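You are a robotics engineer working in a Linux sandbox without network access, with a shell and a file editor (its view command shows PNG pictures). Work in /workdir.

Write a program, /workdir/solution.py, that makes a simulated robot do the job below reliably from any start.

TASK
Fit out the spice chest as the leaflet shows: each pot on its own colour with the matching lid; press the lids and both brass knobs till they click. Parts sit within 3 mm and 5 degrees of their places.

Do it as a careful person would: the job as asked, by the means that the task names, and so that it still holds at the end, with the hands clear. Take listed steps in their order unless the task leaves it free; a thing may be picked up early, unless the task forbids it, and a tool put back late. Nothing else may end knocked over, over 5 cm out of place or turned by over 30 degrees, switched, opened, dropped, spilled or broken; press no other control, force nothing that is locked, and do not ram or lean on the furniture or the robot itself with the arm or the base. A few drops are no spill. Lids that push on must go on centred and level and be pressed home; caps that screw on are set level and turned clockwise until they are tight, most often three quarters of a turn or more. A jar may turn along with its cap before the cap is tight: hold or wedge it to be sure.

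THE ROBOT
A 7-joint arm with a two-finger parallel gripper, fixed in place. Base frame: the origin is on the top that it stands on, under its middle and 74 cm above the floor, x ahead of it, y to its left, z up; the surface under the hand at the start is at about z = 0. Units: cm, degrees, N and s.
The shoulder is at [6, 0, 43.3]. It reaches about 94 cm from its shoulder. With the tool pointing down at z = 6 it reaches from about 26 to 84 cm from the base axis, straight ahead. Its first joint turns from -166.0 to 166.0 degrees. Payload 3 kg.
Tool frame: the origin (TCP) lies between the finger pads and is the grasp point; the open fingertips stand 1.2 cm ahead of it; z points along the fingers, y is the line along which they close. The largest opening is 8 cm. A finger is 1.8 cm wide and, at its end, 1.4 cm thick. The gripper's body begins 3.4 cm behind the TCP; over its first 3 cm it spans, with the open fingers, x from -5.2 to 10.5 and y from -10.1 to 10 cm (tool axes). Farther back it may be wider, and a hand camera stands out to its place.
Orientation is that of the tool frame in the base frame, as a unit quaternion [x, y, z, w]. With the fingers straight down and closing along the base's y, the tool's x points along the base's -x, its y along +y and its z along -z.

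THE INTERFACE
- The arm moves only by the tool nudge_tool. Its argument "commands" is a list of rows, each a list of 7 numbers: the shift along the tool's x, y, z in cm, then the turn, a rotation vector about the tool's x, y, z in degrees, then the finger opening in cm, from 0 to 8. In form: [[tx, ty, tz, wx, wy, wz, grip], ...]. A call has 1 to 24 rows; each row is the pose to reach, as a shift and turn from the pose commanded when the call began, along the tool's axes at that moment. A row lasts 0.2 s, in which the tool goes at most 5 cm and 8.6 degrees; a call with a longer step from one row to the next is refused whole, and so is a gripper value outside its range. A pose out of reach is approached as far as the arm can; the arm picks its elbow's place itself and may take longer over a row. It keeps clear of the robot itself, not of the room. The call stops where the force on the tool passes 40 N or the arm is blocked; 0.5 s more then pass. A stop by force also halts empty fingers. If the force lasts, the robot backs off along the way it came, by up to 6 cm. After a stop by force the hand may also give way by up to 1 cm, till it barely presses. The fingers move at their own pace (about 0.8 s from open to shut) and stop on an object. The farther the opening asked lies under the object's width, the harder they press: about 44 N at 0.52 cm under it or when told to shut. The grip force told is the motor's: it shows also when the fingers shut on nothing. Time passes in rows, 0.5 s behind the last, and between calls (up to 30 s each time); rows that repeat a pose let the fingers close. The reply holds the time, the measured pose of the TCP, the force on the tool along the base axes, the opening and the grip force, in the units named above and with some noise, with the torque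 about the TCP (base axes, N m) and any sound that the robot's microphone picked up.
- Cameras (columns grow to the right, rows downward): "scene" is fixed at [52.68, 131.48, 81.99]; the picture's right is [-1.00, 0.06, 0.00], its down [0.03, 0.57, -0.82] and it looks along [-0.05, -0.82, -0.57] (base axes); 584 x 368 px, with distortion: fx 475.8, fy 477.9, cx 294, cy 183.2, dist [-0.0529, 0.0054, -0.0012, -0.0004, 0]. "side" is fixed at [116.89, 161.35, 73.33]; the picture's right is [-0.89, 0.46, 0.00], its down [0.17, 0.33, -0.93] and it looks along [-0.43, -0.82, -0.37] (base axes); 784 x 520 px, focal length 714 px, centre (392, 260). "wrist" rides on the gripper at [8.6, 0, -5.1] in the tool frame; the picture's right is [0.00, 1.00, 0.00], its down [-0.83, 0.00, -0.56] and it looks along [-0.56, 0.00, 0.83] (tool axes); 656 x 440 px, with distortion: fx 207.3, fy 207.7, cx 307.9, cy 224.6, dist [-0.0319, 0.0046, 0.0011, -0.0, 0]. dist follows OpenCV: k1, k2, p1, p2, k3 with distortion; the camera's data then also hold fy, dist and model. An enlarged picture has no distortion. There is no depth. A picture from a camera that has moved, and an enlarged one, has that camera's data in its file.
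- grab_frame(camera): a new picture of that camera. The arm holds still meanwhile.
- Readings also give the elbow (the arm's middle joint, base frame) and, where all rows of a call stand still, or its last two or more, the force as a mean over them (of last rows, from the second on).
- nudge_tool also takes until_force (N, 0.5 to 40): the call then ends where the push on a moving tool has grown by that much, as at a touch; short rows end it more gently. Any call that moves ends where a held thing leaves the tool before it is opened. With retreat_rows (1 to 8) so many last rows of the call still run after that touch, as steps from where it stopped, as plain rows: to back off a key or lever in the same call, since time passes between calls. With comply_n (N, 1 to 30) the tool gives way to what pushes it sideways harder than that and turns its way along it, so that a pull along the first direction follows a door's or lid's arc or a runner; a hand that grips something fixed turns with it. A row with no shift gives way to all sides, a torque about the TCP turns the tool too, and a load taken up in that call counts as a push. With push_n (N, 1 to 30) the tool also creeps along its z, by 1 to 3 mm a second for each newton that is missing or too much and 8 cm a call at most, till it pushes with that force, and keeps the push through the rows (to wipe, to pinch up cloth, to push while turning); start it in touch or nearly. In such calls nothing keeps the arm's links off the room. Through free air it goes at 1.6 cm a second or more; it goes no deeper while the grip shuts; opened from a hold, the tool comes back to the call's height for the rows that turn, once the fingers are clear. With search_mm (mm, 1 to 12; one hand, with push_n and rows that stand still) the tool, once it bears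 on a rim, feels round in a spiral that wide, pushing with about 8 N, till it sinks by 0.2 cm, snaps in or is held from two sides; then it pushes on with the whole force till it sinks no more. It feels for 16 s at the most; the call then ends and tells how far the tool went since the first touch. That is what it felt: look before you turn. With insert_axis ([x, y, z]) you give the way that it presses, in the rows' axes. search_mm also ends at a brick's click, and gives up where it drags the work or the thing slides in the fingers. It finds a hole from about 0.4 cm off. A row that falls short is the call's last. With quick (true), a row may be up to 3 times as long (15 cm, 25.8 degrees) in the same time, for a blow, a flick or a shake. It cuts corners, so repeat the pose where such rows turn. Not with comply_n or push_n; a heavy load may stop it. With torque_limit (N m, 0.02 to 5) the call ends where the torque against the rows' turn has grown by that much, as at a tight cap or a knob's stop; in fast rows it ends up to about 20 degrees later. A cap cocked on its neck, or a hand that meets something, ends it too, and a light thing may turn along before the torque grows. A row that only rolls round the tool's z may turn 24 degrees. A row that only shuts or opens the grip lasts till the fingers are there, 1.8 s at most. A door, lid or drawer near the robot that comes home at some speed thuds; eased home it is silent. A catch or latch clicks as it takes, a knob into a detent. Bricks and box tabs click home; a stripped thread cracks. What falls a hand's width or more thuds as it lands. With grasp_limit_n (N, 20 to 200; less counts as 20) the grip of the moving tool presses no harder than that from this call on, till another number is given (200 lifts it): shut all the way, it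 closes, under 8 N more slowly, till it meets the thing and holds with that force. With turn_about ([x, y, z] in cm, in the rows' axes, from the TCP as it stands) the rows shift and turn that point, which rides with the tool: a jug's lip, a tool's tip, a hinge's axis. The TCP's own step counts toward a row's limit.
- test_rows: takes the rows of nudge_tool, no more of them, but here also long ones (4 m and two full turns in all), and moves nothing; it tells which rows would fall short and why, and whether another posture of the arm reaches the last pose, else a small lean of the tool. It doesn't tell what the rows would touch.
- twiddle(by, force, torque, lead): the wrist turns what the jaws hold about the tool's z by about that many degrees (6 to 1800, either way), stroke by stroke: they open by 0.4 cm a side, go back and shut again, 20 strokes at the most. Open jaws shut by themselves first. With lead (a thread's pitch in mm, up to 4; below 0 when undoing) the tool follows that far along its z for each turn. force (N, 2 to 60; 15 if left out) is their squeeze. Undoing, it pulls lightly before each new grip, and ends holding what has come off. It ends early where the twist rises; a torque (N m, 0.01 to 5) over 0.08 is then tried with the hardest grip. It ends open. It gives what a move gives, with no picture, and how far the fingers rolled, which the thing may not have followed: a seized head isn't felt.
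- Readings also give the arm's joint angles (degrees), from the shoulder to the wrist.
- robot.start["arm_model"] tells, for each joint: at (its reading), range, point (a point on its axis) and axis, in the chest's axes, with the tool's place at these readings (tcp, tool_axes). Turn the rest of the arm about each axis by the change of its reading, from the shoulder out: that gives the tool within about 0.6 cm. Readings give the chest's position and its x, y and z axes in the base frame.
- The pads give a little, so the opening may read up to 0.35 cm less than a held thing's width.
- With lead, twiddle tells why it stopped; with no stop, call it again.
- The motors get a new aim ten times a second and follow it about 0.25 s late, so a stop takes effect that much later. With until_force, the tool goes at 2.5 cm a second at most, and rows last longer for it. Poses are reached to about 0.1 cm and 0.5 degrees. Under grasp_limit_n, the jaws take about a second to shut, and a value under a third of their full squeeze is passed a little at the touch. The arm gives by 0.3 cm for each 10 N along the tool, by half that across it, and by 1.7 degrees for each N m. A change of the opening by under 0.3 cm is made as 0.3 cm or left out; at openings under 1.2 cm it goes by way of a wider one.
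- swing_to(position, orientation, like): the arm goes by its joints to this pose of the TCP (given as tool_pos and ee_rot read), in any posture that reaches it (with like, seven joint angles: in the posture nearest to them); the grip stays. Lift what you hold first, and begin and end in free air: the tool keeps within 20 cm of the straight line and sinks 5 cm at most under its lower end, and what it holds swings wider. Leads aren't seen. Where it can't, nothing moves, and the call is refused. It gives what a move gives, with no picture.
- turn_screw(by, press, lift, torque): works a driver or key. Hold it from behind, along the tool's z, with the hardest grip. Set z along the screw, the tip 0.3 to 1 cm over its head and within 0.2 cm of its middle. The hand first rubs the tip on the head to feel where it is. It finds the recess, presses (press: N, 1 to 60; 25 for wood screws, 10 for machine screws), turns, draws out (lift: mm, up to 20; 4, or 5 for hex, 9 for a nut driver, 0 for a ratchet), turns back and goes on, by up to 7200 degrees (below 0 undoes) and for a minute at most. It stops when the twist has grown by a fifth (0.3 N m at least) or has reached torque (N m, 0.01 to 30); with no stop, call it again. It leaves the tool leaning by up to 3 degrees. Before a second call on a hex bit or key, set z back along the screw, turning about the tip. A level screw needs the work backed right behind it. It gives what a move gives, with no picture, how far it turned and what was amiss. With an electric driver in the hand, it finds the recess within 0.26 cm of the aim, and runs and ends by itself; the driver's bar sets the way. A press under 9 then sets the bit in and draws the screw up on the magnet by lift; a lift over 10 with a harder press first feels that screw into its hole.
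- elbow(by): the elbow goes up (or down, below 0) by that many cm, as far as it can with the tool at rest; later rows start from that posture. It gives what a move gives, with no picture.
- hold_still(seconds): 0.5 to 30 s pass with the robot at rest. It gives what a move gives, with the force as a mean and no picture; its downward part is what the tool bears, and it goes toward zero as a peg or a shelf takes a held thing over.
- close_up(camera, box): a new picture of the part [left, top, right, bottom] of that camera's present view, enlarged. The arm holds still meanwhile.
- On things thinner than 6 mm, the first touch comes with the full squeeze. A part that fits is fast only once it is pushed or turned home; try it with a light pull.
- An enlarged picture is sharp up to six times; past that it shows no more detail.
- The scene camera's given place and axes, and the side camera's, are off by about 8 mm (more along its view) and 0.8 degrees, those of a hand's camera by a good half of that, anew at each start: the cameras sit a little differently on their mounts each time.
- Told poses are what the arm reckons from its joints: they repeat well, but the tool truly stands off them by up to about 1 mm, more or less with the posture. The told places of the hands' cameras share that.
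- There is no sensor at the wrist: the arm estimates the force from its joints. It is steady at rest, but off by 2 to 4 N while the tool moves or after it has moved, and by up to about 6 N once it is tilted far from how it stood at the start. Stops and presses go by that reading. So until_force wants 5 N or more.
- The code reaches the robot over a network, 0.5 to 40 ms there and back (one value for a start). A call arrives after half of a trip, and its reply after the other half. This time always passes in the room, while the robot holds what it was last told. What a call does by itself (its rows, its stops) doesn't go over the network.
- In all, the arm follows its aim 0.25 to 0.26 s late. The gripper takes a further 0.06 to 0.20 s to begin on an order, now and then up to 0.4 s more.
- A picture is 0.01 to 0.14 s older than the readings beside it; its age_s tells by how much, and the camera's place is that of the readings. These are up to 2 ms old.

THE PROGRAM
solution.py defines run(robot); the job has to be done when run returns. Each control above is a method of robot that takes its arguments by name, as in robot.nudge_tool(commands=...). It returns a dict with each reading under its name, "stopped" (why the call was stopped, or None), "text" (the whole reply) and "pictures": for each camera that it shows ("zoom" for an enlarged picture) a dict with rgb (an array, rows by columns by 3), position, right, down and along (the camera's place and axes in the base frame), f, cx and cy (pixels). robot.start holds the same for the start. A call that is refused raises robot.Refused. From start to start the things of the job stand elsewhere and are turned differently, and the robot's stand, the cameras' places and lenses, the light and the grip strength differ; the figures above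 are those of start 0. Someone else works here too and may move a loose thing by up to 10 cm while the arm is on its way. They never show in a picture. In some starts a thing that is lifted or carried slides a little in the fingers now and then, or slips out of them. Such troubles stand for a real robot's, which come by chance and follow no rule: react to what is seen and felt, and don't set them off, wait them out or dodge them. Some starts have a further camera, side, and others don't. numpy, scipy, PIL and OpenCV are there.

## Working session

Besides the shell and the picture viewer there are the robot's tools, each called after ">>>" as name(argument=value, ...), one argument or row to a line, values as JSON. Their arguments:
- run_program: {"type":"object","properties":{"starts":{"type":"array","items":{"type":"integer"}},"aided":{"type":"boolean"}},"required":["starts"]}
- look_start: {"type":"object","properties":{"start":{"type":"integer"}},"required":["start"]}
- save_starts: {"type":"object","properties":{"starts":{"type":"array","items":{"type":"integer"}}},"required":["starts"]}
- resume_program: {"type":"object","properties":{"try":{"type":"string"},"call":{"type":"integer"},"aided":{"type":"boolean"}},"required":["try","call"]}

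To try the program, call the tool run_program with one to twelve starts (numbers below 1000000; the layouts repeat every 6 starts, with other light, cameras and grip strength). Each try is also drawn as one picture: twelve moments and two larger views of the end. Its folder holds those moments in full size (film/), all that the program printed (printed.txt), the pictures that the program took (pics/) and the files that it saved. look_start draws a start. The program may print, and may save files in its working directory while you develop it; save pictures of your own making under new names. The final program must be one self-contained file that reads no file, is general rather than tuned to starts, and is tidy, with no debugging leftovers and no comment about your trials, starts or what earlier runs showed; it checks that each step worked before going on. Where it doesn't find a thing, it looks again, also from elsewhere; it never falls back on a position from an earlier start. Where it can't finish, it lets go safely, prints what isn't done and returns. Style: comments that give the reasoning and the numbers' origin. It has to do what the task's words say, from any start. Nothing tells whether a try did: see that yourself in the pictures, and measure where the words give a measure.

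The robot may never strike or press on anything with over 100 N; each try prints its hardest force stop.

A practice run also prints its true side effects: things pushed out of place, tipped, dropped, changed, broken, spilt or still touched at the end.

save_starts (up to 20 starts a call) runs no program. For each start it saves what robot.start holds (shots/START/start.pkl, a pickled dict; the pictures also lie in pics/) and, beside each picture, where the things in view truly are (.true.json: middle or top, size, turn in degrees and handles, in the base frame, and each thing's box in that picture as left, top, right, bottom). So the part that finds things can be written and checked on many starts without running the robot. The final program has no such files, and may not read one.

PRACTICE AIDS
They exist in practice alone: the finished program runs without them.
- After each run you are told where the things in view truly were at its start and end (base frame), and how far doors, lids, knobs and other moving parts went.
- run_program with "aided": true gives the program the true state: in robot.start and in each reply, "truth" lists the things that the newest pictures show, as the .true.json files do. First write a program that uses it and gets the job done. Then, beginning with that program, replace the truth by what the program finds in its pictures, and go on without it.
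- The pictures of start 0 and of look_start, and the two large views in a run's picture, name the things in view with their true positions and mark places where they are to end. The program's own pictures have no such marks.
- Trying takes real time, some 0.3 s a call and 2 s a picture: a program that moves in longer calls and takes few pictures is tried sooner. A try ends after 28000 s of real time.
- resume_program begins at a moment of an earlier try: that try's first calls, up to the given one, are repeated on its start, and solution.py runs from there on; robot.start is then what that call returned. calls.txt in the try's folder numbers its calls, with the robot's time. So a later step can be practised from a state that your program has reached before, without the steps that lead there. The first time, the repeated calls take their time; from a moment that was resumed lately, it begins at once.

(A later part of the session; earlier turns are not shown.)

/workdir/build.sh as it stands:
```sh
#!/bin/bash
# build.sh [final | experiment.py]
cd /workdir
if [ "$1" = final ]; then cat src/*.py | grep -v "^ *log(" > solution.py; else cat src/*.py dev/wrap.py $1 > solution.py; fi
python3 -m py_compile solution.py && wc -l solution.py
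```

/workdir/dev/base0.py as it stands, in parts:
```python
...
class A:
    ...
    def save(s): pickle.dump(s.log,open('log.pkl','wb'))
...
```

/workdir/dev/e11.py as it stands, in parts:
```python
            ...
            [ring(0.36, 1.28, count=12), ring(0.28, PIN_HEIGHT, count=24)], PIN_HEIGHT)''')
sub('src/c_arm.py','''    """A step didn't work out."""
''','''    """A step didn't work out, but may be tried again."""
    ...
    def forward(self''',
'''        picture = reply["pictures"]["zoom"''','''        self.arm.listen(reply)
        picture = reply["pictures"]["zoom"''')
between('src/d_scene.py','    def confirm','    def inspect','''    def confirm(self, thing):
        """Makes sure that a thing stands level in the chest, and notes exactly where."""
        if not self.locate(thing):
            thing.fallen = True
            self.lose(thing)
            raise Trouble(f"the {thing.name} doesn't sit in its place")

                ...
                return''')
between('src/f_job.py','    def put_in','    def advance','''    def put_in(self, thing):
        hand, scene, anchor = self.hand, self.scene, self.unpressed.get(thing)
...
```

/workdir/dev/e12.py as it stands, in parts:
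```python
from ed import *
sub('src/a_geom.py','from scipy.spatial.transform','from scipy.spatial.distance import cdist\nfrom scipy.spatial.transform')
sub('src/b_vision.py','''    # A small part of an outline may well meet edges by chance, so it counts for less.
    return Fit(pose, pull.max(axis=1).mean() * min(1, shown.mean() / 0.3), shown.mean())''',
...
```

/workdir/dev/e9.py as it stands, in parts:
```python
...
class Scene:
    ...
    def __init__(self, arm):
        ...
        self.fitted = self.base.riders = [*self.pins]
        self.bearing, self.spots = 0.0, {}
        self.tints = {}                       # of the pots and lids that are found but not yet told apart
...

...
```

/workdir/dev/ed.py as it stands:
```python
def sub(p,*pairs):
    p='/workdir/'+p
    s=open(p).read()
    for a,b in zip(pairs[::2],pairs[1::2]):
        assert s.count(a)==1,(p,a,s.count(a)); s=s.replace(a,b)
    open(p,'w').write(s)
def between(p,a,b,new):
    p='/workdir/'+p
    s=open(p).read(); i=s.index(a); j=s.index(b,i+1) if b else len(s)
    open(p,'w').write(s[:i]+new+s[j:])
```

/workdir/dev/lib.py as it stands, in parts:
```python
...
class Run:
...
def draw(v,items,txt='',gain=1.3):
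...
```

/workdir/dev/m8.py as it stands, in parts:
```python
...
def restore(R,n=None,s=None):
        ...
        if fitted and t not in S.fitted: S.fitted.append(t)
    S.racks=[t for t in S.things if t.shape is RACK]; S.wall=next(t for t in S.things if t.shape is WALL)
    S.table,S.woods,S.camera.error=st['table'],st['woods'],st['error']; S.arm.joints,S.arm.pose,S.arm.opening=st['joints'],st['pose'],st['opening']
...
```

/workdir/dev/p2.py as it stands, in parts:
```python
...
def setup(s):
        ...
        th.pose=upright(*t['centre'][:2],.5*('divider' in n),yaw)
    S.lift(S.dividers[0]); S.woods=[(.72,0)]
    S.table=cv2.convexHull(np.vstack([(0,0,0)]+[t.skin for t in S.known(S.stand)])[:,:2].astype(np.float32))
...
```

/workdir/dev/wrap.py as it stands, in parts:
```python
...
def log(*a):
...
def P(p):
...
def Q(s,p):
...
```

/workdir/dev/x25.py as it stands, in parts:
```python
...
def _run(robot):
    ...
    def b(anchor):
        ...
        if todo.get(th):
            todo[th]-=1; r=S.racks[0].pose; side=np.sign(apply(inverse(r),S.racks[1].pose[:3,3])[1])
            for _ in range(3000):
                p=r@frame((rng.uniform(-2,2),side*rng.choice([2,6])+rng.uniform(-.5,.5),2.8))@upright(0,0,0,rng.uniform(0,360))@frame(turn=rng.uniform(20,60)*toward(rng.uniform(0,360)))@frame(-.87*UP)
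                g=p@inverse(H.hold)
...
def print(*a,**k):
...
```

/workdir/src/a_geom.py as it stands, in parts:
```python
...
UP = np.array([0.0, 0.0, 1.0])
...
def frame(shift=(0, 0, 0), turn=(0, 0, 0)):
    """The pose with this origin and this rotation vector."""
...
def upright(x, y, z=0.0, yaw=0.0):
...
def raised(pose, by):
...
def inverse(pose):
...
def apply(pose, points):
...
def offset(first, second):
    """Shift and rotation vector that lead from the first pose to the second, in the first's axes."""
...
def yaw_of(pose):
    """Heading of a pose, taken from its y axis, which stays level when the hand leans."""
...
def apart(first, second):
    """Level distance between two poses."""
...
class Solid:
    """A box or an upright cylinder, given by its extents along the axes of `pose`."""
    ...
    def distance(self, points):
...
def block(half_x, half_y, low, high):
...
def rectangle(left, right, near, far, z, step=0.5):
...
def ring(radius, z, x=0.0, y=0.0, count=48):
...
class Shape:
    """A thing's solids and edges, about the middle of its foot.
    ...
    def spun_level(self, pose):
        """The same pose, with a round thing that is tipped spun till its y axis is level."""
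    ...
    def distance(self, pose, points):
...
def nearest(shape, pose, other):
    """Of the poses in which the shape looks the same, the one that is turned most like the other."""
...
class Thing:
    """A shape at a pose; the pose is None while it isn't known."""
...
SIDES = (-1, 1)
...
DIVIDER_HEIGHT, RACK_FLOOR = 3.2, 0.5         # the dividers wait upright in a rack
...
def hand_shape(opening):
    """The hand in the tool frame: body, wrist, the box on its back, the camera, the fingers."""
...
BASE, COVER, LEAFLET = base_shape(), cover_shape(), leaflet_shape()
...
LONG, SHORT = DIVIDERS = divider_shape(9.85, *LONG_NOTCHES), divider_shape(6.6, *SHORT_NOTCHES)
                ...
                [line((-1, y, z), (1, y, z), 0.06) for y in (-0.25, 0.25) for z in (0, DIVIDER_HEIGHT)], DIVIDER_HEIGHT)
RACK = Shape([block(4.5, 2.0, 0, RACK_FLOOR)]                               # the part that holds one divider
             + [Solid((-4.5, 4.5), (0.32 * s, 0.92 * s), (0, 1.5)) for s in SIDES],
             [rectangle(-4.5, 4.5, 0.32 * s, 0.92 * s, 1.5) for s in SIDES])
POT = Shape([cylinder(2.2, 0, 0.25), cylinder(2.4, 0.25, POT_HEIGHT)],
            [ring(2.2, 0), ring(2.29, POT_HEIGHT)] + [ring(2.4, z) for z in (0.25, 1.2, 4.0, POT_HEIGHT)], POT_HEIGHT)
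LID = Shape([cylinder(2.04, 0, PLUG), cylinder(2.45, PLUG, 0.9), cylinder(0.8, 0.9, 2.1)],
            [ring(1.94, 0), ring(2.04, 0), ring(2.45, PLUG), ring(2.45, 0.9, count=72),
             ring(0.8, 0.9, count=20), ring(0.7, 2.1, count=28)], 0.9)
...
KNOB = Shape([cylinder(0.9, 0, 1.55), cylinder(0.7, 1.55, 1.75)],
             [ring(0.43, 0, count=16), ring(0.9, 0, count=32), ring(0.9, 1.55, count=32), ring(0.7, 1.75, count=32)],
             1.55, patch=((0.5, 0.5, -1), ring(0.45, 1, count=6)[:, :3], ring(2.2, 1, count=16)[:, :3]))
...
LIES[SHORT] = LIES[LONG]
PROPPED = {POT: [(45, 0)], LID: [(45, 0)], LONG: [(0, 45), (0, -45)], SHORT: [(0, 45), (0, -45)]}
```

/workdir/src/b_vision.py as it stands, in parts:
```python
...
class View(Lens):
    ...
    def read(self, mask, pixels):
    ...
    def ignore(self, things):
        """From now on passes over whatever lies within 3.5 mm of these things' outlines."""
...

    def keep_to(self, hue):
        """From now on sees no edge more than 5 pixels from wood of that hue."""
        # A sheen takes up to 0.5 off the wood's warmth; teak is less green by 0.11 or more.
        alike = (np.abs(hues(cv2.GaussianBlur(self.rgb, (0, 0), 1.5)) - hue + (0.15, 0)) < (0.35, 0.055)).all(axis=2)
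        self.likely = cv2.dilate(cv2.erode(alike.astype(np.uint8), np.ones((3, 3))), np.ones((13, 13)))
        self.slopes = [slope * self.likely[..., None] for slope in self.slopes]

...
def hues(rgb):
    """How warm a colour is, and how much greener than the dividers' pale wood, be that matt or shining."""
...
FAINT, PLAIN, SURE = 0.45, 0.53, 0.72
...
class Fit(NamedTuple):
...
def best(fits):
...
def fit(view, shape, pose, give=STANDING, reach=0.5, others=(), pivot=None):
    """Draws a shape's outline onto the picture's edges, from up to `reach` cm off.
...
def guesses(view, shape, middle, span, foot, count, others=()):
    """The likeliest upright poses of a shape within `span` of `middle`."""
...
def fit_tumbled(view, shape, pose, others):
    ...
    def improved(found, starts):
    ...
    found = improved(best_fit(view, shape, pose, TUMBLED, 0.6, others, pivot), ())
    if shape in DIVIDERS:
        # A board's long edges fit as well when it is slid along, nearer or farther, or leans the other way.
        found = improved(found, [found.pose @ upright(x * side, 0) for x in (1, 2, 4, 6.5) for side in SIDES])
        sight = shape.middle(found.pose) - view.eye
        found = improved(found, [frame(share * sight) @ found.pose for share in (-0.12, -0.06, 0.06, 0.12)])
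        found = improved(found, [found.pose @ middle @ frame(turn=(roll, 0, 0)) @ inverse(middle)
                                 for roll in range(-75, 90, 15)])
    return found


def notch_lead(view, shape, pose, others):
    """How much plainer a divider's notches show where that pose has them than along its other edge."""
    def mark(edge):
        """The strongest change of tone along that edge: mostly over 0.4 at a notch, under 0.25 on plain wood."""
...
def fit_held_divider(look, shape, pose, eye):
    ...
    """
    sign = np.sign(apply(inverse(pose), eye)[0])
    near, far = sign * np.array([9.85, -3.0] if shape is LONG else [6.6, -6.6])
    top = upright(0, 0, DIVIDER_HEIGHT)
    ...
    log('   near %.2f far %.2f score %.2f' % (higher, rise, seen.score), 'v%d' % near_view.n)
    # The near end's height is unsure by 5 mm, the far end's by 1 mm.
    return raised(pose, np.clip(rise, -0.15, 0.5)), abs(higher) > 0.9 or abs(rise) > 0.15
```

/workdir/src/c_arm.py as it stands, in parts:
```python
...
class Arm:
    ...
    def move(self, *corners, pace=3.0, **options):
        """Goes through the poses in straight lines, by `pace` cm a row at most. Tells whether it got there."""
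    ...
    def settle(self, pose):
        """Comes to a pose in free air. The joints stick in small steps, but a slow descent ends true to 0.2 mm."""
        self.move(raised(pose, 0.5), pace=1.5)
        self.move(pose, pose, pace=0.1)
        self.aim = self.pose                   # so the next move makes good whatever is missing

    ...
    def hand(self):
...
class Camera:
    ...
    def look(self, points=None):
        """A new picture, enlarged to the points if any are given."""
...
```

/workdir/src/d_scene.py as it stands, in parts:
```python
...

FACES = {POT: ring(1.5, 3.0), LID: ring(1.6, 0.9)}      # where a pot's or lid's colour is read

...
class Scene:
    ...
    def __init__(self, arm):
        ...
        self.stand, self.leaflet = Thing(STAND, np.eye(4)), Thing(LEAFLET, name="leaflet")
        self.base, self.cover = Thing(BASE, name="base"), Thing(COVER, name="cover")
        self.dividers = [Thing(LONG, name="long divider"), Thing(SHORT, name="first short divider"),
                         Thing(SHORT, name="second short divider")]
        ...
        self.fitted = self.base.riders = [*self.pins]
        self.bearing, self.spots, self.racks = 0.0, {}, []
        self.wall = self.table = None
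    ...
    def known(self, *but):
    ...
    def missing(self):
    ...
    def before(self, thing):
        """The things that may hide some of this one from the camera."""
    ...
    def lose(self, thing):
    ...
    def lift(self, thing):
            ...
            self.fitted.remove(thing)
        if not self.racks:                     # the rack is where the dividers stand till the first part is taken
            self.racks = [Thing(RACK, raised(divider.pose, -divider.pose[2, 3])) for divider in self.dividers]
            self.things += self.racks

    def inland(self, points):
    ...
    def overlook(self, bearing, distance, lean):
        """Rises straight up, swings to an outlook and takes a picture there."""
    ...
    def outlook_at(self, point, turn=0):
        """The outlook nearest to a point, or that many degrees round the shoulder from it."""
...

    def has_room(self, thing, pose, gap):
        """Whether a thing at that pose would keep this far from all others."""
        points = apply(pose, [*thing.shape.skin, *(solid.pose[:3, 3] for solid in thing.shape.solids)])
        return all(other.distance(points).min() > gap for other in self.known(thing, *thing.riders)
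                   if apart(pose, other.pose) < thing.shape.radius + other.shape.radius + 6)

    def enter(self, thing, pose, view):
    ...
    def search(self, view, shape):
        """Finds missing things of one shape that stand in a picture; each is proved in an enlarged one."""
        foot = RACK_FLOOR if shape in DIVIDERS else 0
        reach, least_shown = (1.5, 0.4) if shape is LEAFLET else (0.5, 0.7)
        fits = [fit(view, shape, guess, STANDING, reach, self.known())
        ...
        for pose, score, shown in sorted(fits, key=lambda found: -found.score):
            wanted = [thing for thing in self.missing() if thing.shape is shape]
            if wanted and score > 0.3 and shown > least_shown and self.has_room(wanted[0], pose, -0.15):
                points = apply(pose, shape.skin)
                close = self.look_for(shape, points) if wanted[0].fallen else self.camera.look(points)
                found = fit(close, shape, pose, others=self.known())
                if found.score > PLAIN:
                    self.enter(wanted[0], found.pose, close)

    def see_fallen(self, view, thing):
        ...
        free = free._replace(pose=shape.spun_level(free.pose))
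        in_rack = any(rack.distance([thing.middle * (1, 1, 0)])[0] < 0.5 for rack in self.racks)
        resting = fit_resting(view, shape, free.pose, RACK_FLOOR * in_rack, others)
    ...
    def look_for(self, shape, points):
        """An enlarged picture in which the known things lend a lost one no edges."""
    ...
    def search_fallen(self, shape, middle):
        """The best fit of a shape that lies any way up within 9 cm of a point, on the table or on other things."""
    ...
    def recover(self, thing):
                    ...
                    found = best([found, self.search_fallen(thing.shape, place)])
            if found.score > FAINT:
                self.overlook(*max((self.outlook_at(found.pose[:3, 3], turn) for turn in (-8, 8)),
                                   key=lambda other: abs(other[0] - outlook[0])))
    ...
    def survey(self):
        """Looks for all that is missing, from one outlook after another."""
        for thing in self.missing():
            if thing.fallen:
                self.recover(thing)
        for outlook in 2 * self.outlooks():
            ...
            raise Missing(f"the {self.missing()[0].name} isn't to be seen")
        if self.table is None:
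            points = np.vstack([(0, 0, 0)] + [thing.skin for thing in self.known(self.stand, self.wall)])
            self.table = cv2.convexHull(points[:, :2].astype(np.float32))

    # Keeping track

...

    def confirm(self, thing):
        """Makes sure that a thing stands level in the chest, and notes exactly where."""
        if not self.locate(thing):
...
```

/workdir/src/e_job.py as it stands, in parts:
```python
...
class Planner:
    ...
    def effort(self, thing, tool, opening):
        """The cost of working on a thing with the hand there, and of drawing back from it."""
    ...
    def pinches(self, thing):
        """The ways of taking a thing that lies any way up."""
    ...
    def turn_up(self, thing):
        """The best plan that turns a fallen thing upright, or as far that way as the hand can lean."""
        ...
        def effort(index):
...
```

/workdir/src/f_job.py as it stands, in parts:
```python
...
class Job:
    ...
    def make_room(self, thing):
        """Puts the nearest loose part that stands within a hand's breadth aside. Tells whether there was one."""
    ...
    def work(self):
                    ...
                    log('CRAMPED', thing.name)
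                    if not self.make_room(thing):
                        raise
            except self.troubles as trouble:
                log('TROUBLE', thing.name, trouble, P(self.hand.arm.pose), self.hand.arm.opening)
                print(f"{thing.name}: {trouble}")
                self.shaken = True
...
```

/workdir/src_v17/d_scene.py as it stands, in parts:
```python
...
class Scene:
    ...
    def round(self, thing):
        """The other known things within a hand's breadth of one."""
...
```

View /workdir/pics/a.png

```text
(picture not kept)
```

```bash
cd /workdir && python3 - <<'E'
import glob,re,numpy as np
rows=[]
for f in sorted(glob.glob('runs/02[789]_*/log.txt')+glob.glob('runs/03[02]_*/log.txt')):
    L=open(f).read().split('\n'); first=None
    for i,l in enumerate(L):
        if l.startswith('PLAN'): first=None; k=0
        if l.startswith('   near'):
            n,fa,sc=map(float,re.findall(r'-?[\d.]+',l)[:3]); h=np.array(L[i+1].split('[')[1].split(']')[0].split(),float)
            if first is None: first=h
            rows.append((f[5:16],k,l.split()[-1],n,fa,sc,h[0]-first[0],h[5]-first[5])); k+=1
A=np.array([r[3:] for r in rows]); print(len(A)); print(np.quantile(A,[.01,.05,.5,.95,.99],axis=0).round(2))
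for r in rows:
    if abs(r[3])>.6 or abs(r[4])>.12 or abs(r[6])>.25 or abs(r[7])>1.0: print(*r[:6],'%.2f %.2f'%r[6:])
E
cd dev; python3 show.py 4 0.45 032_start50:64r,65r,66r,67r
```

```text
699
[[-0.52 -0.08  0.81 -0.13 -0.16]
 [-0.14 -0.05  0.84 -0.09 -0.09]
 [ 0.03  0.    0.93  0.    0.02]
 [ 0.18  0.06  0.98  0.13  0.16]
 [ 0.3   0.11  0.99  0.16  0.23]]
027_start35 3 v90 -0.64 0.08 0.96 -0.08 -0.08
029_start28 8 v51 -0.76 0.29 0.94 -0.03 0.06
029_start28 9 v53 -0.77 0.31 0.96 -0.01 0.06
032_start50 1 v66 -0.82 0.11 0.76 -1.25 1.80
032_start50 2 v68 -0.34 0.03 0.65 -1.10 1.33
032_start50 3 v71 -0.7 -0.01 0.91 -0.46 1.89
032_start50 4 v73 -0.04 -0.78 0.17 -0.27 0.46
```

View /workdir/pics/a.png

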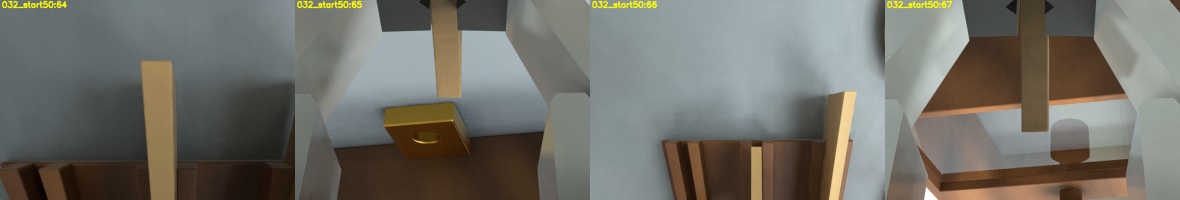

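```bash
cd /workdir && cat > /tmp/e.py <<'E'
import sys; sys.path.insert(0,'/workdir/dev')
from ed import *
between('src/a_geom.py','RACK = Shape(','POT = Shape(','''RIBS = [(slot + 0.32 * s, slot + 0.92 * s) for slot in (-4, 0, 4) for s in SIDES]
RACK = Shape([block(4.5, 5.3, 0, RACK_FLOOR)] + [Solid((-4.5, 4.5), rib, (0, 1.5)) for rib in RIBS],
             [rectangle(-4.5, 4.5, *rib, 1.5) for rib in RIBS] + [rectangle(-4.5, 4.5, -5.3, 5.3, RACK_FLOOR, 0.25)],
             1.5, 180)
''')
sub('src/b_vision.py',
'''    def keep_to(self, hue):
        """From now on sees no edge more than 5 pixels from wood of that hue."""
        # A sheen takes up to 0.5 off the wood's warmth; teak is less green by 0.11 or more.
        alike = (np.abs(hues(cv2.GaussianBlur(self.rgb, (0, 0), 1.5)) - hue + (0.15, 0)) < (0.35, 0.055)).all(axis=2)
''','''    def keep_to(self, low, high):
        """From now on sees no edge more than 5 pixels from a colour between these hues."""
        hue = hues(cv2.GaussianBlur(self.rgb, (0, 0), 1.5))
        alike = ((low < hue) & (hue < high)).all(axis=2)
''',
'''    sign = np.sign(apply(inverse(pose), eye)[0])
''','''    given, sign = pose, np.sign(apply(inverse(pose), eye)[0])
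''',
'''    # The near end's height is unsure by 5 mm, the far end's by 1 mm.
    return raised(pose, np.clip(rise, -0.15, 0.5)), abs(higher) > 0.9 or abs(rise) > 0.15''',
'''    # In a firm hold the ends' heights read true to 5 mm and 1 mm, its place to 2 mm and its turn to 0.3 degrees.
    along, *_, turn = offset(given, pose)
    slid = (np.abs([higher, rise, along, turn]) > (0.9, 0.15, 0.4, 0.8)).any()
    return raised(pose, np.clip(rise, -0.15, 0.5)), slid''')
sub('src/d_scene.py',
'''FACES = {POT''','''# The range of a part's hues, from the dividers' wood. A sheen takes up to 0.5 off that wood's warmth;
# teak is less green by 0.11 or more, and brass greener by as much.
HUES = {LONG: [(-0.5, -0.055), (0.2, 0.055)], KNOB: [(0, 0.06), (4, 1.5)]}
HUES[SHORT] = HUES[LONG]

FACES = {POT''',
'''        self.base, self.cover = Thing(BASE, name="base"), Thing(COVER, name="cover")
''','''        self.base, self.cover, self.rack = Thing(BASE, name="base"), Thing(COVER, name="cover"), Thing(RACK)
''',
'''self.bearing, self.spots, self.racks = 0.0, {}, []''','''self.bearing, self.spots = 0.0, {}''',
'''        if not self.racks:                     # the rack is where the dividers stand till the first part is taken
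            self.racks = [Thing(RACK, raised(divider.pose, -divider.pose[2, 3])) for divider in self.dividers]
            self.things += self.racks
''','',
'''    def has_room(self, thing, pose, gap):''','''    def has_room(self, thing, pose, gap, *but):''',
'''for other in self.known(thing, *thing.riders)
                   if apart(pose''','''for other in self.known(thing, *thing.riders, *but)
                   if apart(pose''',
'''            wanted = [thing for thing in self.missing() if thing.shape is shape]
            if wanted and score > 0.3 and shown > least_shown and self.has_room(wanted[0], pose, -0.15):
                points = apply(pose, shape.skin)
                close = self.look_for(shape, points) if wanted[0].fallen else self.camera.look(points)
                found = fit(close, shape, pose, others=self.known())
                if found.score > PLAIN:
                    self.enter(wanted[0], found.pose, close)
''','''            thing = next((thing for thing in self.missing() if thing.shape is shape), None)
            if thing and score > 0.3 and shown > least_shown and self.has_room(thing, pose, -0.15, *holders):
                points = apply(pose, shape.skin)
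                wary = thing.fallen or shape in DIVIDERS and thing.lost_at is not None
                close = self.look_for(shape, points) if wary else self.camera.look(points)
                found = fit(close, shape, pose, others=self.known())
                if found.score > PLAIN:
                    self.enter(thing, found.pose, close)
''',
'''        foot = RACK_FLOOR if shape in DIVIDERS else 0
''','''        foot, holders = (RACK_FLOOR, [self.rack]) if shape in DIVIDERS else (0, [])
''',
'''any(rack.distance([thing.middle * (1, 1, 0)])[0] < 0.5 for rack in self.racks)''','''self.rack.distance([thing.middle * (1, 1, 0)])[0] < 0.5''',
'''        if shape in DIVIDERS:
            view.keep_to(np.median(self.woods, axis=0))
        view.ignore([thing for thing in self.known() if thing in self.dividers or shape not in DIVIDERS])
''','''        if shape in HUES:
            view.keep_to(*(np.median(self.woods, axis=0) + HUES[shape]))
        # Without all that is near the rack's ribs, too little would be left of a small part that lies on them.
        things = self.known() if shape is POT else self.known(self.rack)
        view.ignore([thing for thing in things if thing in self.dividers or shape not in DIVIDERS])
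''',
'''        """Looks for all that is missing, from one outlook after another."""
''','''        """Looks for all that is missing, from one outlook after another."""
        if self.missing() and self.rack in self.things:
            self.follow_rack()
''',
'''        if self.table is None:
''','''        if self.table is None:
            middle = np.mean([divider.middle for divider in self.dividers], axis=0)
            self.rack.pose = upright(*middle[:2], 0, yaw_of(self.dividers[0].pose))
            self.things.append(self.rack)
''',
'''    def confirm(self, thing):
''','''    def follow_rack(self):
        """Looks where the rack is. It is loose, so a divider that tips on its way out can drag it along."""
        rack = self.rack
        self.overlook(*self.outlook_at(rack.middle))
        view = self.camera.look(apply(rack.pose, ring(10, 0)[:, :3]))
        found = best(fit(view, RACK, guess, others=self.before(rack))
                     for guess in [rack.pose, *guesses(view, RACK, rack.middle, 11, 0, 8)])
        log('RACK v%d' % view.n, P(found.pose), '%.2f' % found.score, offset(rack.pose, nearest(RACK, found.pose, rack.pose)))
        if found.score > PLAIN:
            rack.pose = found.pose

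    def confirm(self, thing):
''')
sub('src/c_arm.py',
'''        self.move(raised(pose, 0.5), pace=1.5)
        self.move(pose, pose, pace=0.1)
''','''        if self.move(raised(pose, 0.5), pace=0.5, until_force=15):
            self.move(pose, pose, pace=0.1, until_force=15)
''')
sub('src/f_job.py',
'''                    if not self.make_room(thing):
                        raise
''','''                    if not self.make_room(thing):
                        if thing not in self.scene.fitted:         # a fresh look may show it otherwise
                            self.scene.lose(thing)
                        raise
''')
E
python3 /tmp/e.py && sed -i 's/S.lift(S.dividers\[0\]); S.woods/S.rack.pose=upright(*np.mean([d.middle for d in S.dividers],0)[:2],0,yaw_of(S.dividers[0].pose)); S.things.append(S.rack); S.woods/' dev/p2.py && python3 - <<'E'
import sys; sys.path.insert(0,'/workdir/dev')
from ed import *
sub('dev/m8.py',"S.racks=[t for t in S.things if t.shape is RACK];","rs=[t for t in S.things if t.shape is RACK]; S.rack.pose=upright(*np.mean([t.middle for t in rs],0)[:2],0,yaw_of(rs[0].pose)); S.things=[t for t in S.things if t not in rs]+[S.rack];")
sub('dev/x25.py',"r=S.racks[0].pose; side=np.sign(apply(inverse(r),S.racks[1].pose[:3,3])[1])","r=S.rack.pose","side*rng.choice([2,6])","rng.choice([2,-2])")
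E
./build.sh; cat > dev/k5.py <<'E'
from m8 import *
lib.log=lambda *a:0
ims=[]
for s,n,v in [(48,1,158),(48,2,540),(49,1,269),(50,1,106),(50,1,107),(50,1,12)]:
    R=Run('032_start%d'%s); job,S=restore(R,n); V=R.view(v); S.camera.look=lambda p=None:R.view(v); S.arm.pose=V.hand.pose
    if s!=50:
        S.knobs[0].pose=S.knobs[1].pose=None
        f=S.search_fallen(KNOB,S.rack.middle*(1,1,0)); sh=KNOB; V=S.look_for(KNOB,None)
    else:
        sh=RACK; f=best(fit(V,RACK,g) for g in [S.rack.pose,*guesses(V,RACK,S.rack.middle,11,0,8)])
    print(s,v,Q(sh,f.pose),'%.2f %.2f'%f[1:])
    im=draw(V,[(sh,f.pose,'%.2f'%f.score,())] if f.pose is not None else []); im[cv2.morphologyEx(V.likely,cv2.MORPH_GRADIENT,np.ones((2,2)))>0]=(255,0,255)
    ims.append(cv2.resize(im,(430,288),interpolation=cv2.INTER_AREA))
save('a',ims,3)
E
cd dev; python3 k5.py
```

```text
2031 solution.py
48 158 (49.0 -11.7 1.4 h76 e0 t90) 0.52 0.90Traceback (most recent call last):
  File "/workdir/dev/k5.py", line 5, in <module>
    R=Run('032_start%d'%s); job,S=restore(R,n); V=R.view(v); S.camera.look=lambda p=None:R.view(v); S.arm.pose=V.hand.pose
                                  ~~~~~~~^^^^^
  File "/workdir/dev/m8.py", line 12, in restore
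    rs=[t for t in S.things if t.shape is RACK]; S.rack.pose=upright(*np.mean([t.middle for t in rs],0)[:2],0,yaw_of(rs[0].pose)); S.things=[t for t in S.things if t not in rs]+[S.rack]; S.wall=next(t for t in S.things if t.shape is WALL)
                                                                                                                                                                                                  ~~~~^^^^^^^^^^^^^^^^^^^^^^^^^^^^^^^^^^^^^^^^
StopIteration
```

View /workdir/pics/a.png

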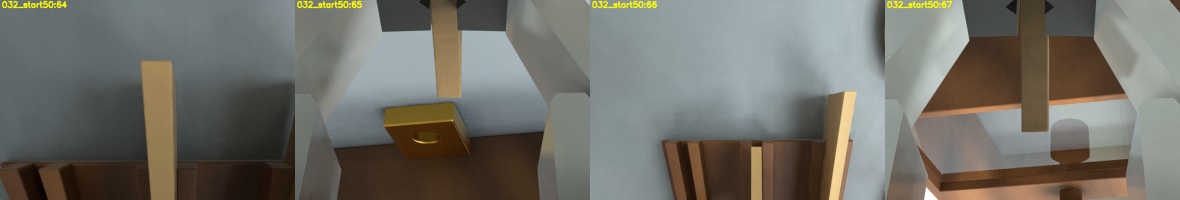

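```bash
cd /workdir/dev && sed -i 's/(48,2,540)/(48,1,540)/; s/(50,1,107)/(49,1,273)/' k5.py && python3 k5.py
```

```text
48 158 (49.0 -11.7 1.4 h76 e0 t90) 0.52 0.90
48 540 (51.0 -10.1 1.4 h-130 e-0 t90) 0.60 0.95
49 269 (20.3 -35.5 1.6 h-103 e40 t50) 0.85 0.99
50 106 (40.7 -7.9 0.7 h38 e-0 t0) 0.70 1.00
49 273 (19.9 -35.5 0.8 h-114 e20 t70) 0.46 0.63
50 12 (40.4 -9.0 0.8 h32 e0 t0) 0.47 1.00
```

View /workdir/pics/a.png

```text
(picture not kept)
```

```bash
cd /workdir && cat > /tmp/e.py <<'E'
import sys; sys.path.insert(0,'/workdir/dev')
from ed import *
sub('src/a_geom.py','''PROPPED = {POT: [(45, 0)], LID: [(45, 0)], LONG''','''PROPPED = {POT: [(45, 0)], LID: [(45, 0)], KNOB: [(45, 0)], LONG''')
sub('src/b_vision.py','''                                 for roll in range(-75, 90, 15)])
    return found
''','''                                 for roll in range(-75, 90, 15)])
    elif not shape.period:
        # A cylinder's sides fit as well when one end is propped up.
        found = improved(found, [shape.spun_level(found.pose) @ middle @ frame(turn=(0, pitch, 0)) @ inverse(middle)
                                 @ frame(shift * UP) for pitch in (-40, -20, 20, 40) for shift in (-0.4, 0, 0.4)])
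    return found
''')
sub('src/d_scene.py','KNOB: [(0, 0.06), (4, 1.5)]','KNOB: [(0, -0.03), (4, 1.5)]','and brass greener by as much.','and brass is both warmer and greener.',
'''        if found.score > PLAIN:
            rack.pose''','''        if found.score > FAINT:
            rack.pose''')
E
python3 /tmp/e.py; cd dev; python3 k5.py; cd ..; ./build.sh dev/x25.py
```

```text
48 158 (49.2 -11.8 1.9 h-17 e38 t52) 0.81 1.00
48 540 (49.3 -11.8 1.5 h-5 e38 t52) 0.80 1.00
49 269 (20.3 -35.6 1.6 h-103 e40 t50) 0.86 0.99
50 106 (40.7 -7.9 0.7 h38 e-0 t0) 0.70 1.00
49 273 (20.2 -35.6 1.6 h-106 e37 t53) 0.72 0.88
50 12 (40.4 -9.0 0.8 h32 e0 t0) 0.47 1.00
2064 solution.py
```

>>> run_program(
  starts=[50,48,49],
  aided=true,
)

```text
start 50: the program ran to its end; ended at 1357 s after 787 calls; force stops 0; side effects: none; picture: runs/033_start50/film.png
truly, at the start (base frame, cm): teak chest base middle [49.7, 20.6, 3.0], turned -141.0 degrees; long divider middle [42.4, -12.4, 2.1], turned -148.0 degrees; short divider middle [38.2, -5.6, 2.1], turned -148.0 degrees; short divider middle [40.3, -9.0, 2.1], turned -148.0 degrees; brown spice pot middle [79.6, 41.7, 2.5], turned -165.0 degrees; red spice pot middle [76.7, 25.5, 2.5], turned -120.0 degrees; yellow spice pot middle [60.1, 39.8, 2.5], turned -133.0 degrees; green spice pot middle [64.1, 33.2, 2.5], turned -148.0 degrees; black spice pot middle [53.0, 47.9, 2.5], turned -105.0 degrees; chest cover middle [64.9, 7.9, 3.9], turned -137.0 degrees; white spice pot middle [61.2, 54.8, 2.5], turned -130.0 degrees; red pot lid middle [19.4, 0.3, 1.1], turned -148.0 degrees; brown pot lid middle [31.9, 26.0, 1.1], turned -164.0 degrees; white pot lid middle [33.4, -0.2, 1.1], turned -124.0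 degrees; green pot lid middle [20.1, 11.2, 1.1], turned -170.0 degrees; black pot lid middle [36.9, 6.3, 1.1], turned -131.0 degrees
truly, at the end (base frame, cm): teak chest base middle [49.7, 20.6, 3.0], turned -141.0 degrees; long divider middle [49.7, 20.6, 3.6], turned -141.0 degrees; short divider middle [52.3, 22.6, 3.6], turned -51.0 degrees; short divider middle [47.2, 18.6, 3.6], turned -51.0 degrees; brown spice pot middle [79.6, 41.7, 2.5], turned -165.0 degrees; red spice pot middle [76.7, 25.5, 2.5], turned -120.0 degrees; yellow spice pot middle [60.1, 39.8, 2.5], turned -133.0 degrees; green spice pot middle [64.1, 33.2, 2.5], turned -148.0 degrees; black spice pot middle [53.0, 47.9, 2.5], turned -105.0 degrees; chest cover middle [49.7, 20.5, 8.1], turned -141.0 degrees; white spice pot middle [61.2, 54.8, 2.5], turned -130.0 degrees; red pot lid middle [19.4, 0.3, 1.1], turned -148.0 degrees; brown pot lid middle [31.9, 26.0, 1.1], turned -164.0 degrees; white pot lid middle [33.2, 0.1, 1.1], turned -125.0 degrees; green pot lid middle [20.1, 11.2, 1.1], turned -170.0 degrees; black pot lid middle [36.9, 6.3, 1.1], turned -131.0 degrees

start 48: the program ran to its end; ended at 793 s after 537 calls; force stops 0; side effects: none; picture: runs/033_start48/film.png
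truly, at the start (base frame, cm): teak chest base middle [50.6, 21.3, 3.0], turned -138.0 degrees; long divider middle [49.4, -14.1, 2.1], turned -144.0 degrees; short divider middle [44.7, -7.6, 2.1], turned -144.0 degrees; short divider middle [47.0, -10.8, 2.1], turned -144.0 degrees; brown spice pot middle [83.3, 31.0, 2.5], turned -164.0 degrees; red spice pot middle [76.9, 23.7, 2.5], turned -171.0 degrees; yellow spice pot middle [59.3, 40.9, 2.5], turned -132.0 degrees; green spice pot middle [68.7, 30.7, 2.5], turned -132.0 degrees; black spice pot middle [67.2, 43.1, 2.5], turned -133.0 degrees; chest cover middle [63.6, 7.5, 3.9], turned -134.0 degrees; white spice pot middle [57.6, 54.1, 2.5], turned -165.0 degrees; red pot lid middle [21.1, 0.2, 1.1], turned -111.0 degrees; brown pot lid middle [29.5, 23.9, 1.1], turned -163.0 degrees; white pot lid middle [30.0, -2.4, 1.1], turned -136.0 degrees; green pot lid middle [26.7, 6.8, 1.1], turned -140.0 degrees; black pot lid middle [37.3, 5.7, 1.1], turned -169.0 degrees
truly, at the end (base frame, cm): teak chest base middle [50.6, 21.3, 3.0], turned -138.0 degrees; long divider middle [50.6, 21.3, 3.6], turned -138.0 degrees; short divider middle [53.0, 23.4, 3.6], turned -48.0 degrees; short divider middle [48.3, 19.1, 3.6], turned -48.0 degrees; brown spice pot middle [83.3, 31.0, 2.5], turned -164.0 degrees; red spice pot middle [76.9, 23.7, 2.5], turned -171.0 degrees; yellow spice pot middle [59.3, 40.9, 2.5], turned -132.0 degrees; green spice pot middle [68.7, 30.7, 2.5], turned -132.0 degrees; black spice pot middle [67.2, 43.1, 2.5], turned -133.0 degrees; chest cover middle [50.6, 21.3, 8.1], turned -138.0 degrees; white spice pot middle [57.6, 54.1, 2.5], turned -165.0 degrees; red pot lid middle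 [21.1, 0.2, 1.1], turned -111.0 degrees; brown pot lid middle [29.5, 23.9, 1.1], turned -163.0 degrees; white pot lid middle [30.0, -2.4, 1.1], turned -136.0 degrees; green pot lid middle [26.7, 6.8, 1.1], turned -140.0 degrees; black pot lid middle [37.3, 5.7, 1.1], turned -169.0 degrees

start 49: the program ran to its end; ended at 993 s after 587 calls; force stops 0; side effects: none; picture: runs/033_start49/film.png
truly, at the start (base frame, cm): teak chest base middle [40.4, -20.5, 3.0], turned -179.0 degrees; long divider middle [21.1, -41.3, 2.1], turned -178.0 degrees; short divider middle [20.7, -33.3, 2.1], turned -178.0 degrees; short divider middle [20.9, -37.3, 2.1], turned -178.0 degrees; brown spice pot middle [78.9, -31.6, 2.5], turned -164.0 degrees; red spice pot middle [69.9, -31.3, 2.5], turned -166.0 degrees; yellow spice pot middle [56.0, -3.0, 2.5], turned -161.0 degrees; green spice pot middle [60.8, -16.1, 2.5], turned 178.0 degrees; black spice pot middle [68.7, -9.9, 2.5], turned -179.0 degrees; chest cover middle [50.7, -38.2, 3.9], turned 180.0 degrees; white spice pot middle [79.6, -15.2, 2.5], turned 153.0 degrees; red pot lid middle [17.1, -6.3, 1.1], turned -171.0 degrees; brown pot lid middle [28.5, -5.9, 1.1], turned 174.0 degrees; white pot lid middle [10.6, -27.4, 1.1], turned -167.0 degrees; green pot lid middle [17.7, -14.6, 1.1], turned -143.0 degrees; black pot lid middle [20.8, -23.9, 1.1], turned -174.0 degrees
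truly, at the end (base frame, cm): teak chest base middle [40.4, -20.4, 3.0], turned -179.0 degrees; long divider middle [40.5, -20.4, 3.6], turned 1.0 degrees; short divider middle [37.2, -20.5, 3.6], turned 91.0 degrees; short divider middle [43.7, -20.4, 3.6], turned -89.0 degrees; brown spice pot middle [78.9, -31.6, 2.5], turned -164.0 degrees; red spice pot middle [69.9, -31.3, 2.5], turned -166.0 degrees; yellow spice pot middle [56.0, -3.0, 2.5], turned -161.0 degrees; green spice pot middle [60.8, -16.1, 2.5], turned 178.0 degrees; black spice pot middle [68.7, -9.9, 2.5], turned -179.0 degrees; chest cover middle [40.5, -20.4, 8.1], turned -179.0 degrees; white spice pot middle [79.6, -15.2, 2.5], turned 153.0 degrees; red pot lid middle [17.1, -6.3, 1.1], turned -171.0 degrees; brown pot lid middle [28.5, -5.9, 1.1], turned 174.0 degrees; white pot lid middle [10.6, -27.4, 1.1], turned -167.0 degrees; green pot lid middle [17.7, -14.6, 1.1], turned -143.0 degrees; black pot lid middle [20.8, -23.9, 1.1], turned -174.0 degrees
```

```bash
cd /workdir; for s in 50 48 49; do echo "== $s"; ./ev 033_start$s . | sed -E 's/(DROP [a-z]* knob).*/\1/' | cut -c1-70 | tr '\n' ';'; echo; grep "^RACK" runs/033_start$s/log.txt | sed -E 's/.*\) //; s/ +/ /g' | tr '\n' ';'; echo; grep -c "'snap'" runs/033_start$s/log.txt; done
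```

```text
== 50
55 T long slipped;123 OK long ;189 OK first short ;251 OK second short ;316 OK cover ;358 DROP first knob;361 T first knob slipped;x10 388 T first knob no room for the hand;614 RESULT first knob STUCK None #439;634 DROP second knob;637 T second knob slipped;681 DROP second knob;684 T second knob slipped;x5 742 T second knob the fingers can't get round it;x2 919 T second knob no room for the hand;x2 1018 T second knob the fingers can't get round it;1075 T second knob no room for the hand;1076 RESULT second knob STUCK None #785;
0.49 [-0.05 -0.21 0. -0. 0. -0.01];0.74 [ 0.01 0.58 -0. 0. -0. -0.3 ];0.74 [ 0.03 0.03 -0. 0. 0. 0.05];0.74 [ 0.01 0.03 -0. 0. 0. -0.03];0.74 [-0.04 -0.03 -0. 0. -0. -0.04];0.73 [ 0.01 0.01 -0. 0. -0. 0.02];0.73 [ 0.01 -0.05 -0. 0. 0. 0.04];0.74 [-0.01 0.01 -0. 0. 0. -0.09];0.72 [-0.08 0.05 -0. 0. 0. 0.16];0.73 [ 0.08 -0.06 -0. 0. -0. -0.05];0.73 [-0.01 0.01 -0. 0. 0. -0.03];0.73 [ 0.01 0.03 -0. 0. 0. -0.03];0.73 [ 0.34 1.09 0. -0. -0. -1.63];0.57 [-0.05 0.37 0. -0. -0. 0.91];0.57 [ 0.01 0.93 0. -0. -0. 0.95];
0
== 48
94 OK long ;151 OK first short ;208 OK second short ;263 OK cover ;310 DROP first knob;313 T first knob slipped;384 DROP first knob;387 T first knob slipped;482 OK first knob ;501 DROP second knob;504 T second knob slipped;571 DROP second knob;x2 574 T second knob slipped;685 OK second knob ;
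0.77 [ 0.02 0.3 -0. -0. -0. 0.83];0.76 [ 0. -0.27 0. 0. 0. 1.09];0.75 [ 0.04 -0.22 -0. 0. -0. -0.96];0.76 [ 0.02 -0.01 0. -0. 0. -0.04];0.77 [-0.06 0.03 -0. -0. -0. 0.04];
2
== 49
93 OK long ;155 OK first short ;202 OK second short ;252 OK cover ;294 DROP first knob;297 T first knob slipped;366 DROP first knob;369 T first knob slipped;471 OK first knob ;491 DROP second knob;494 T second knob slipped;568 DROP second knob;571 T second knob slipped;x5 598 T second knob no room for the hand;782 OK second knob ;
0.75 [-0.06 0.07 -0. 0. -0. 0.06];0.75 [ 0.02 -0.16 -0. 0. 0. -0.4 ];0.75 [-0.03 -0.38 0. -0. 0. 0.78];0.73 [-0.01 0.01 -0. 0. 0. 0.05];0.74 [ 0.04 -0. -0. 0. 0. -0.02];0.74 [ 0.02 -0.01 0. -0. -0. -0.01];0.74 [-0.03 0.01 0. 0. -0. -0.01];0.74 [-0.01 -0.01 -0. 0. 0. 0.02];0.74 [ 0.01 0.02 -0. 0. 0. 0.01];
2
```

```bash
cd /workdir && cp -r src src_v33; sed -n 361,480p runs/033_start50/log.txt | grep FALLEN | tail -2;  sed -n 571,700p runs/033_start49/log.txt | grep FALLEN | sed -n '2p;$p'; cat > dev/p9.py <<'E'
from m8 import *
from collections import Counter
for s,n in ((50,2),(49,4)):
    R=Run('033_start%d'%s); job,S=restore(R,n); pl=job.planner; th=S.knobs[s==49]
    print(Q(KNOB,inverse(S.rack.pose)@th.pose),'rack gap %.2f'%S.rack.distance(th.skin).min())
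    rows=[]
    for p in pl.pinches(th):
        tool=th.pose@p.grasp; pts=apply(tool,hand_shape(round(p.opening,1)).skin)
        rows.append((S.rack.distance(pts).min(),p))
    rows.sort(key=lambda r:-r[0])
    for g,p in rows[:4]: print('  %.2f'%g,p.grasp[:3,3],P(th.pose@p.grasp),'%.0f'%pl.effort(th,th.pose@p.grasp,p.opening))
    print(len(rows),pl.turn_up(th).cost)
E
cd dev; python3 p9.py
```

```text
FALLEN (41.8 -9.9 1.6 h106 e44 t46) s0.87 v0.95
FALLEN (41.8 -9.9 1.6 h106 e44 t46) s0.85 v0.97
FALLEN (23.0 -35.7 1.6 h-80 e45 t45) s0.82 v0.97
FALLEN (22.9 -35.7 1.5 h-80 e44 t46) s0.84 v0.95Traceback (most recent call last):
  File "/workdir/dev/p9.py", line 5, in <module>
    print(Q(KNOB,inverse(S.rack.pose)@th.pose),'rack gap %.2f'%S.rack.distance(th.skin).min())
                 ~~~~~~~~~~~~~~~~~~~~^~~~~~~~
ValueError: matmul: Input operand 1 does not have enough dimensions (has 0, gufunc core with signature (n?,k),(k,m?)->(n?,m?) requires 1)
```

```bash
cd /workdir/dev && python3 - <<'E'
from ed import *
sub('dev/p9.py',"for s,n in ((50,2),(49,4)):","for s,n,m,h in ((50,2,(41.8,-9.9,1.6),106),(49,4,(23,-35.7,1.6),-80)):","th=S.knobs[s==49]\n","th=S.knobs[s==49]; th.pose=upright(*m,h)@frame(turn=(0,46,0))@frame(-.875*UP)\n")
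E
python3 p9.py
```

```text
(0.9 -1.9 1.6 h74 e44 t46) rack gap -0.12
  0.04 [-1.4   0.    1.09] (42.02 -10.68 2.76 y106.0 l4.0) inf
  0.04 [-1.4   0.    1.09] (42.02 -10.68 2.76 y-74.0 l-4.0) inf
  0.03 [-1.42  0.    1.07] (42.03 -10.71 2.76 y106.0 l-2.0) inf
  0.03 [-1.42  0.    1.07] (42.03 -10.71 2.76 y-74.0 l2.0) inf
957 inf
(2.2 2.0 1.6 h-83 e44 t46) rack gap -0.12
  0.13 [-1.38  0.    1.11] (22.86 -34.93 2.76 y100.0 l-10.0) inf
  0.13 [-1.38  0.    1.11] (22.86 -34.93 2.76 y-80.0 l10.0) inf
  0.08 [-1.22 -0.33  1.16] (22.57 -35.13 2.68 y-69.5 l32.4) inf
  0.08 [-1.22 -0.33  1.16] (22.57 -35.13 2.68 y110.5 l-32.4) inf
957 inf
```

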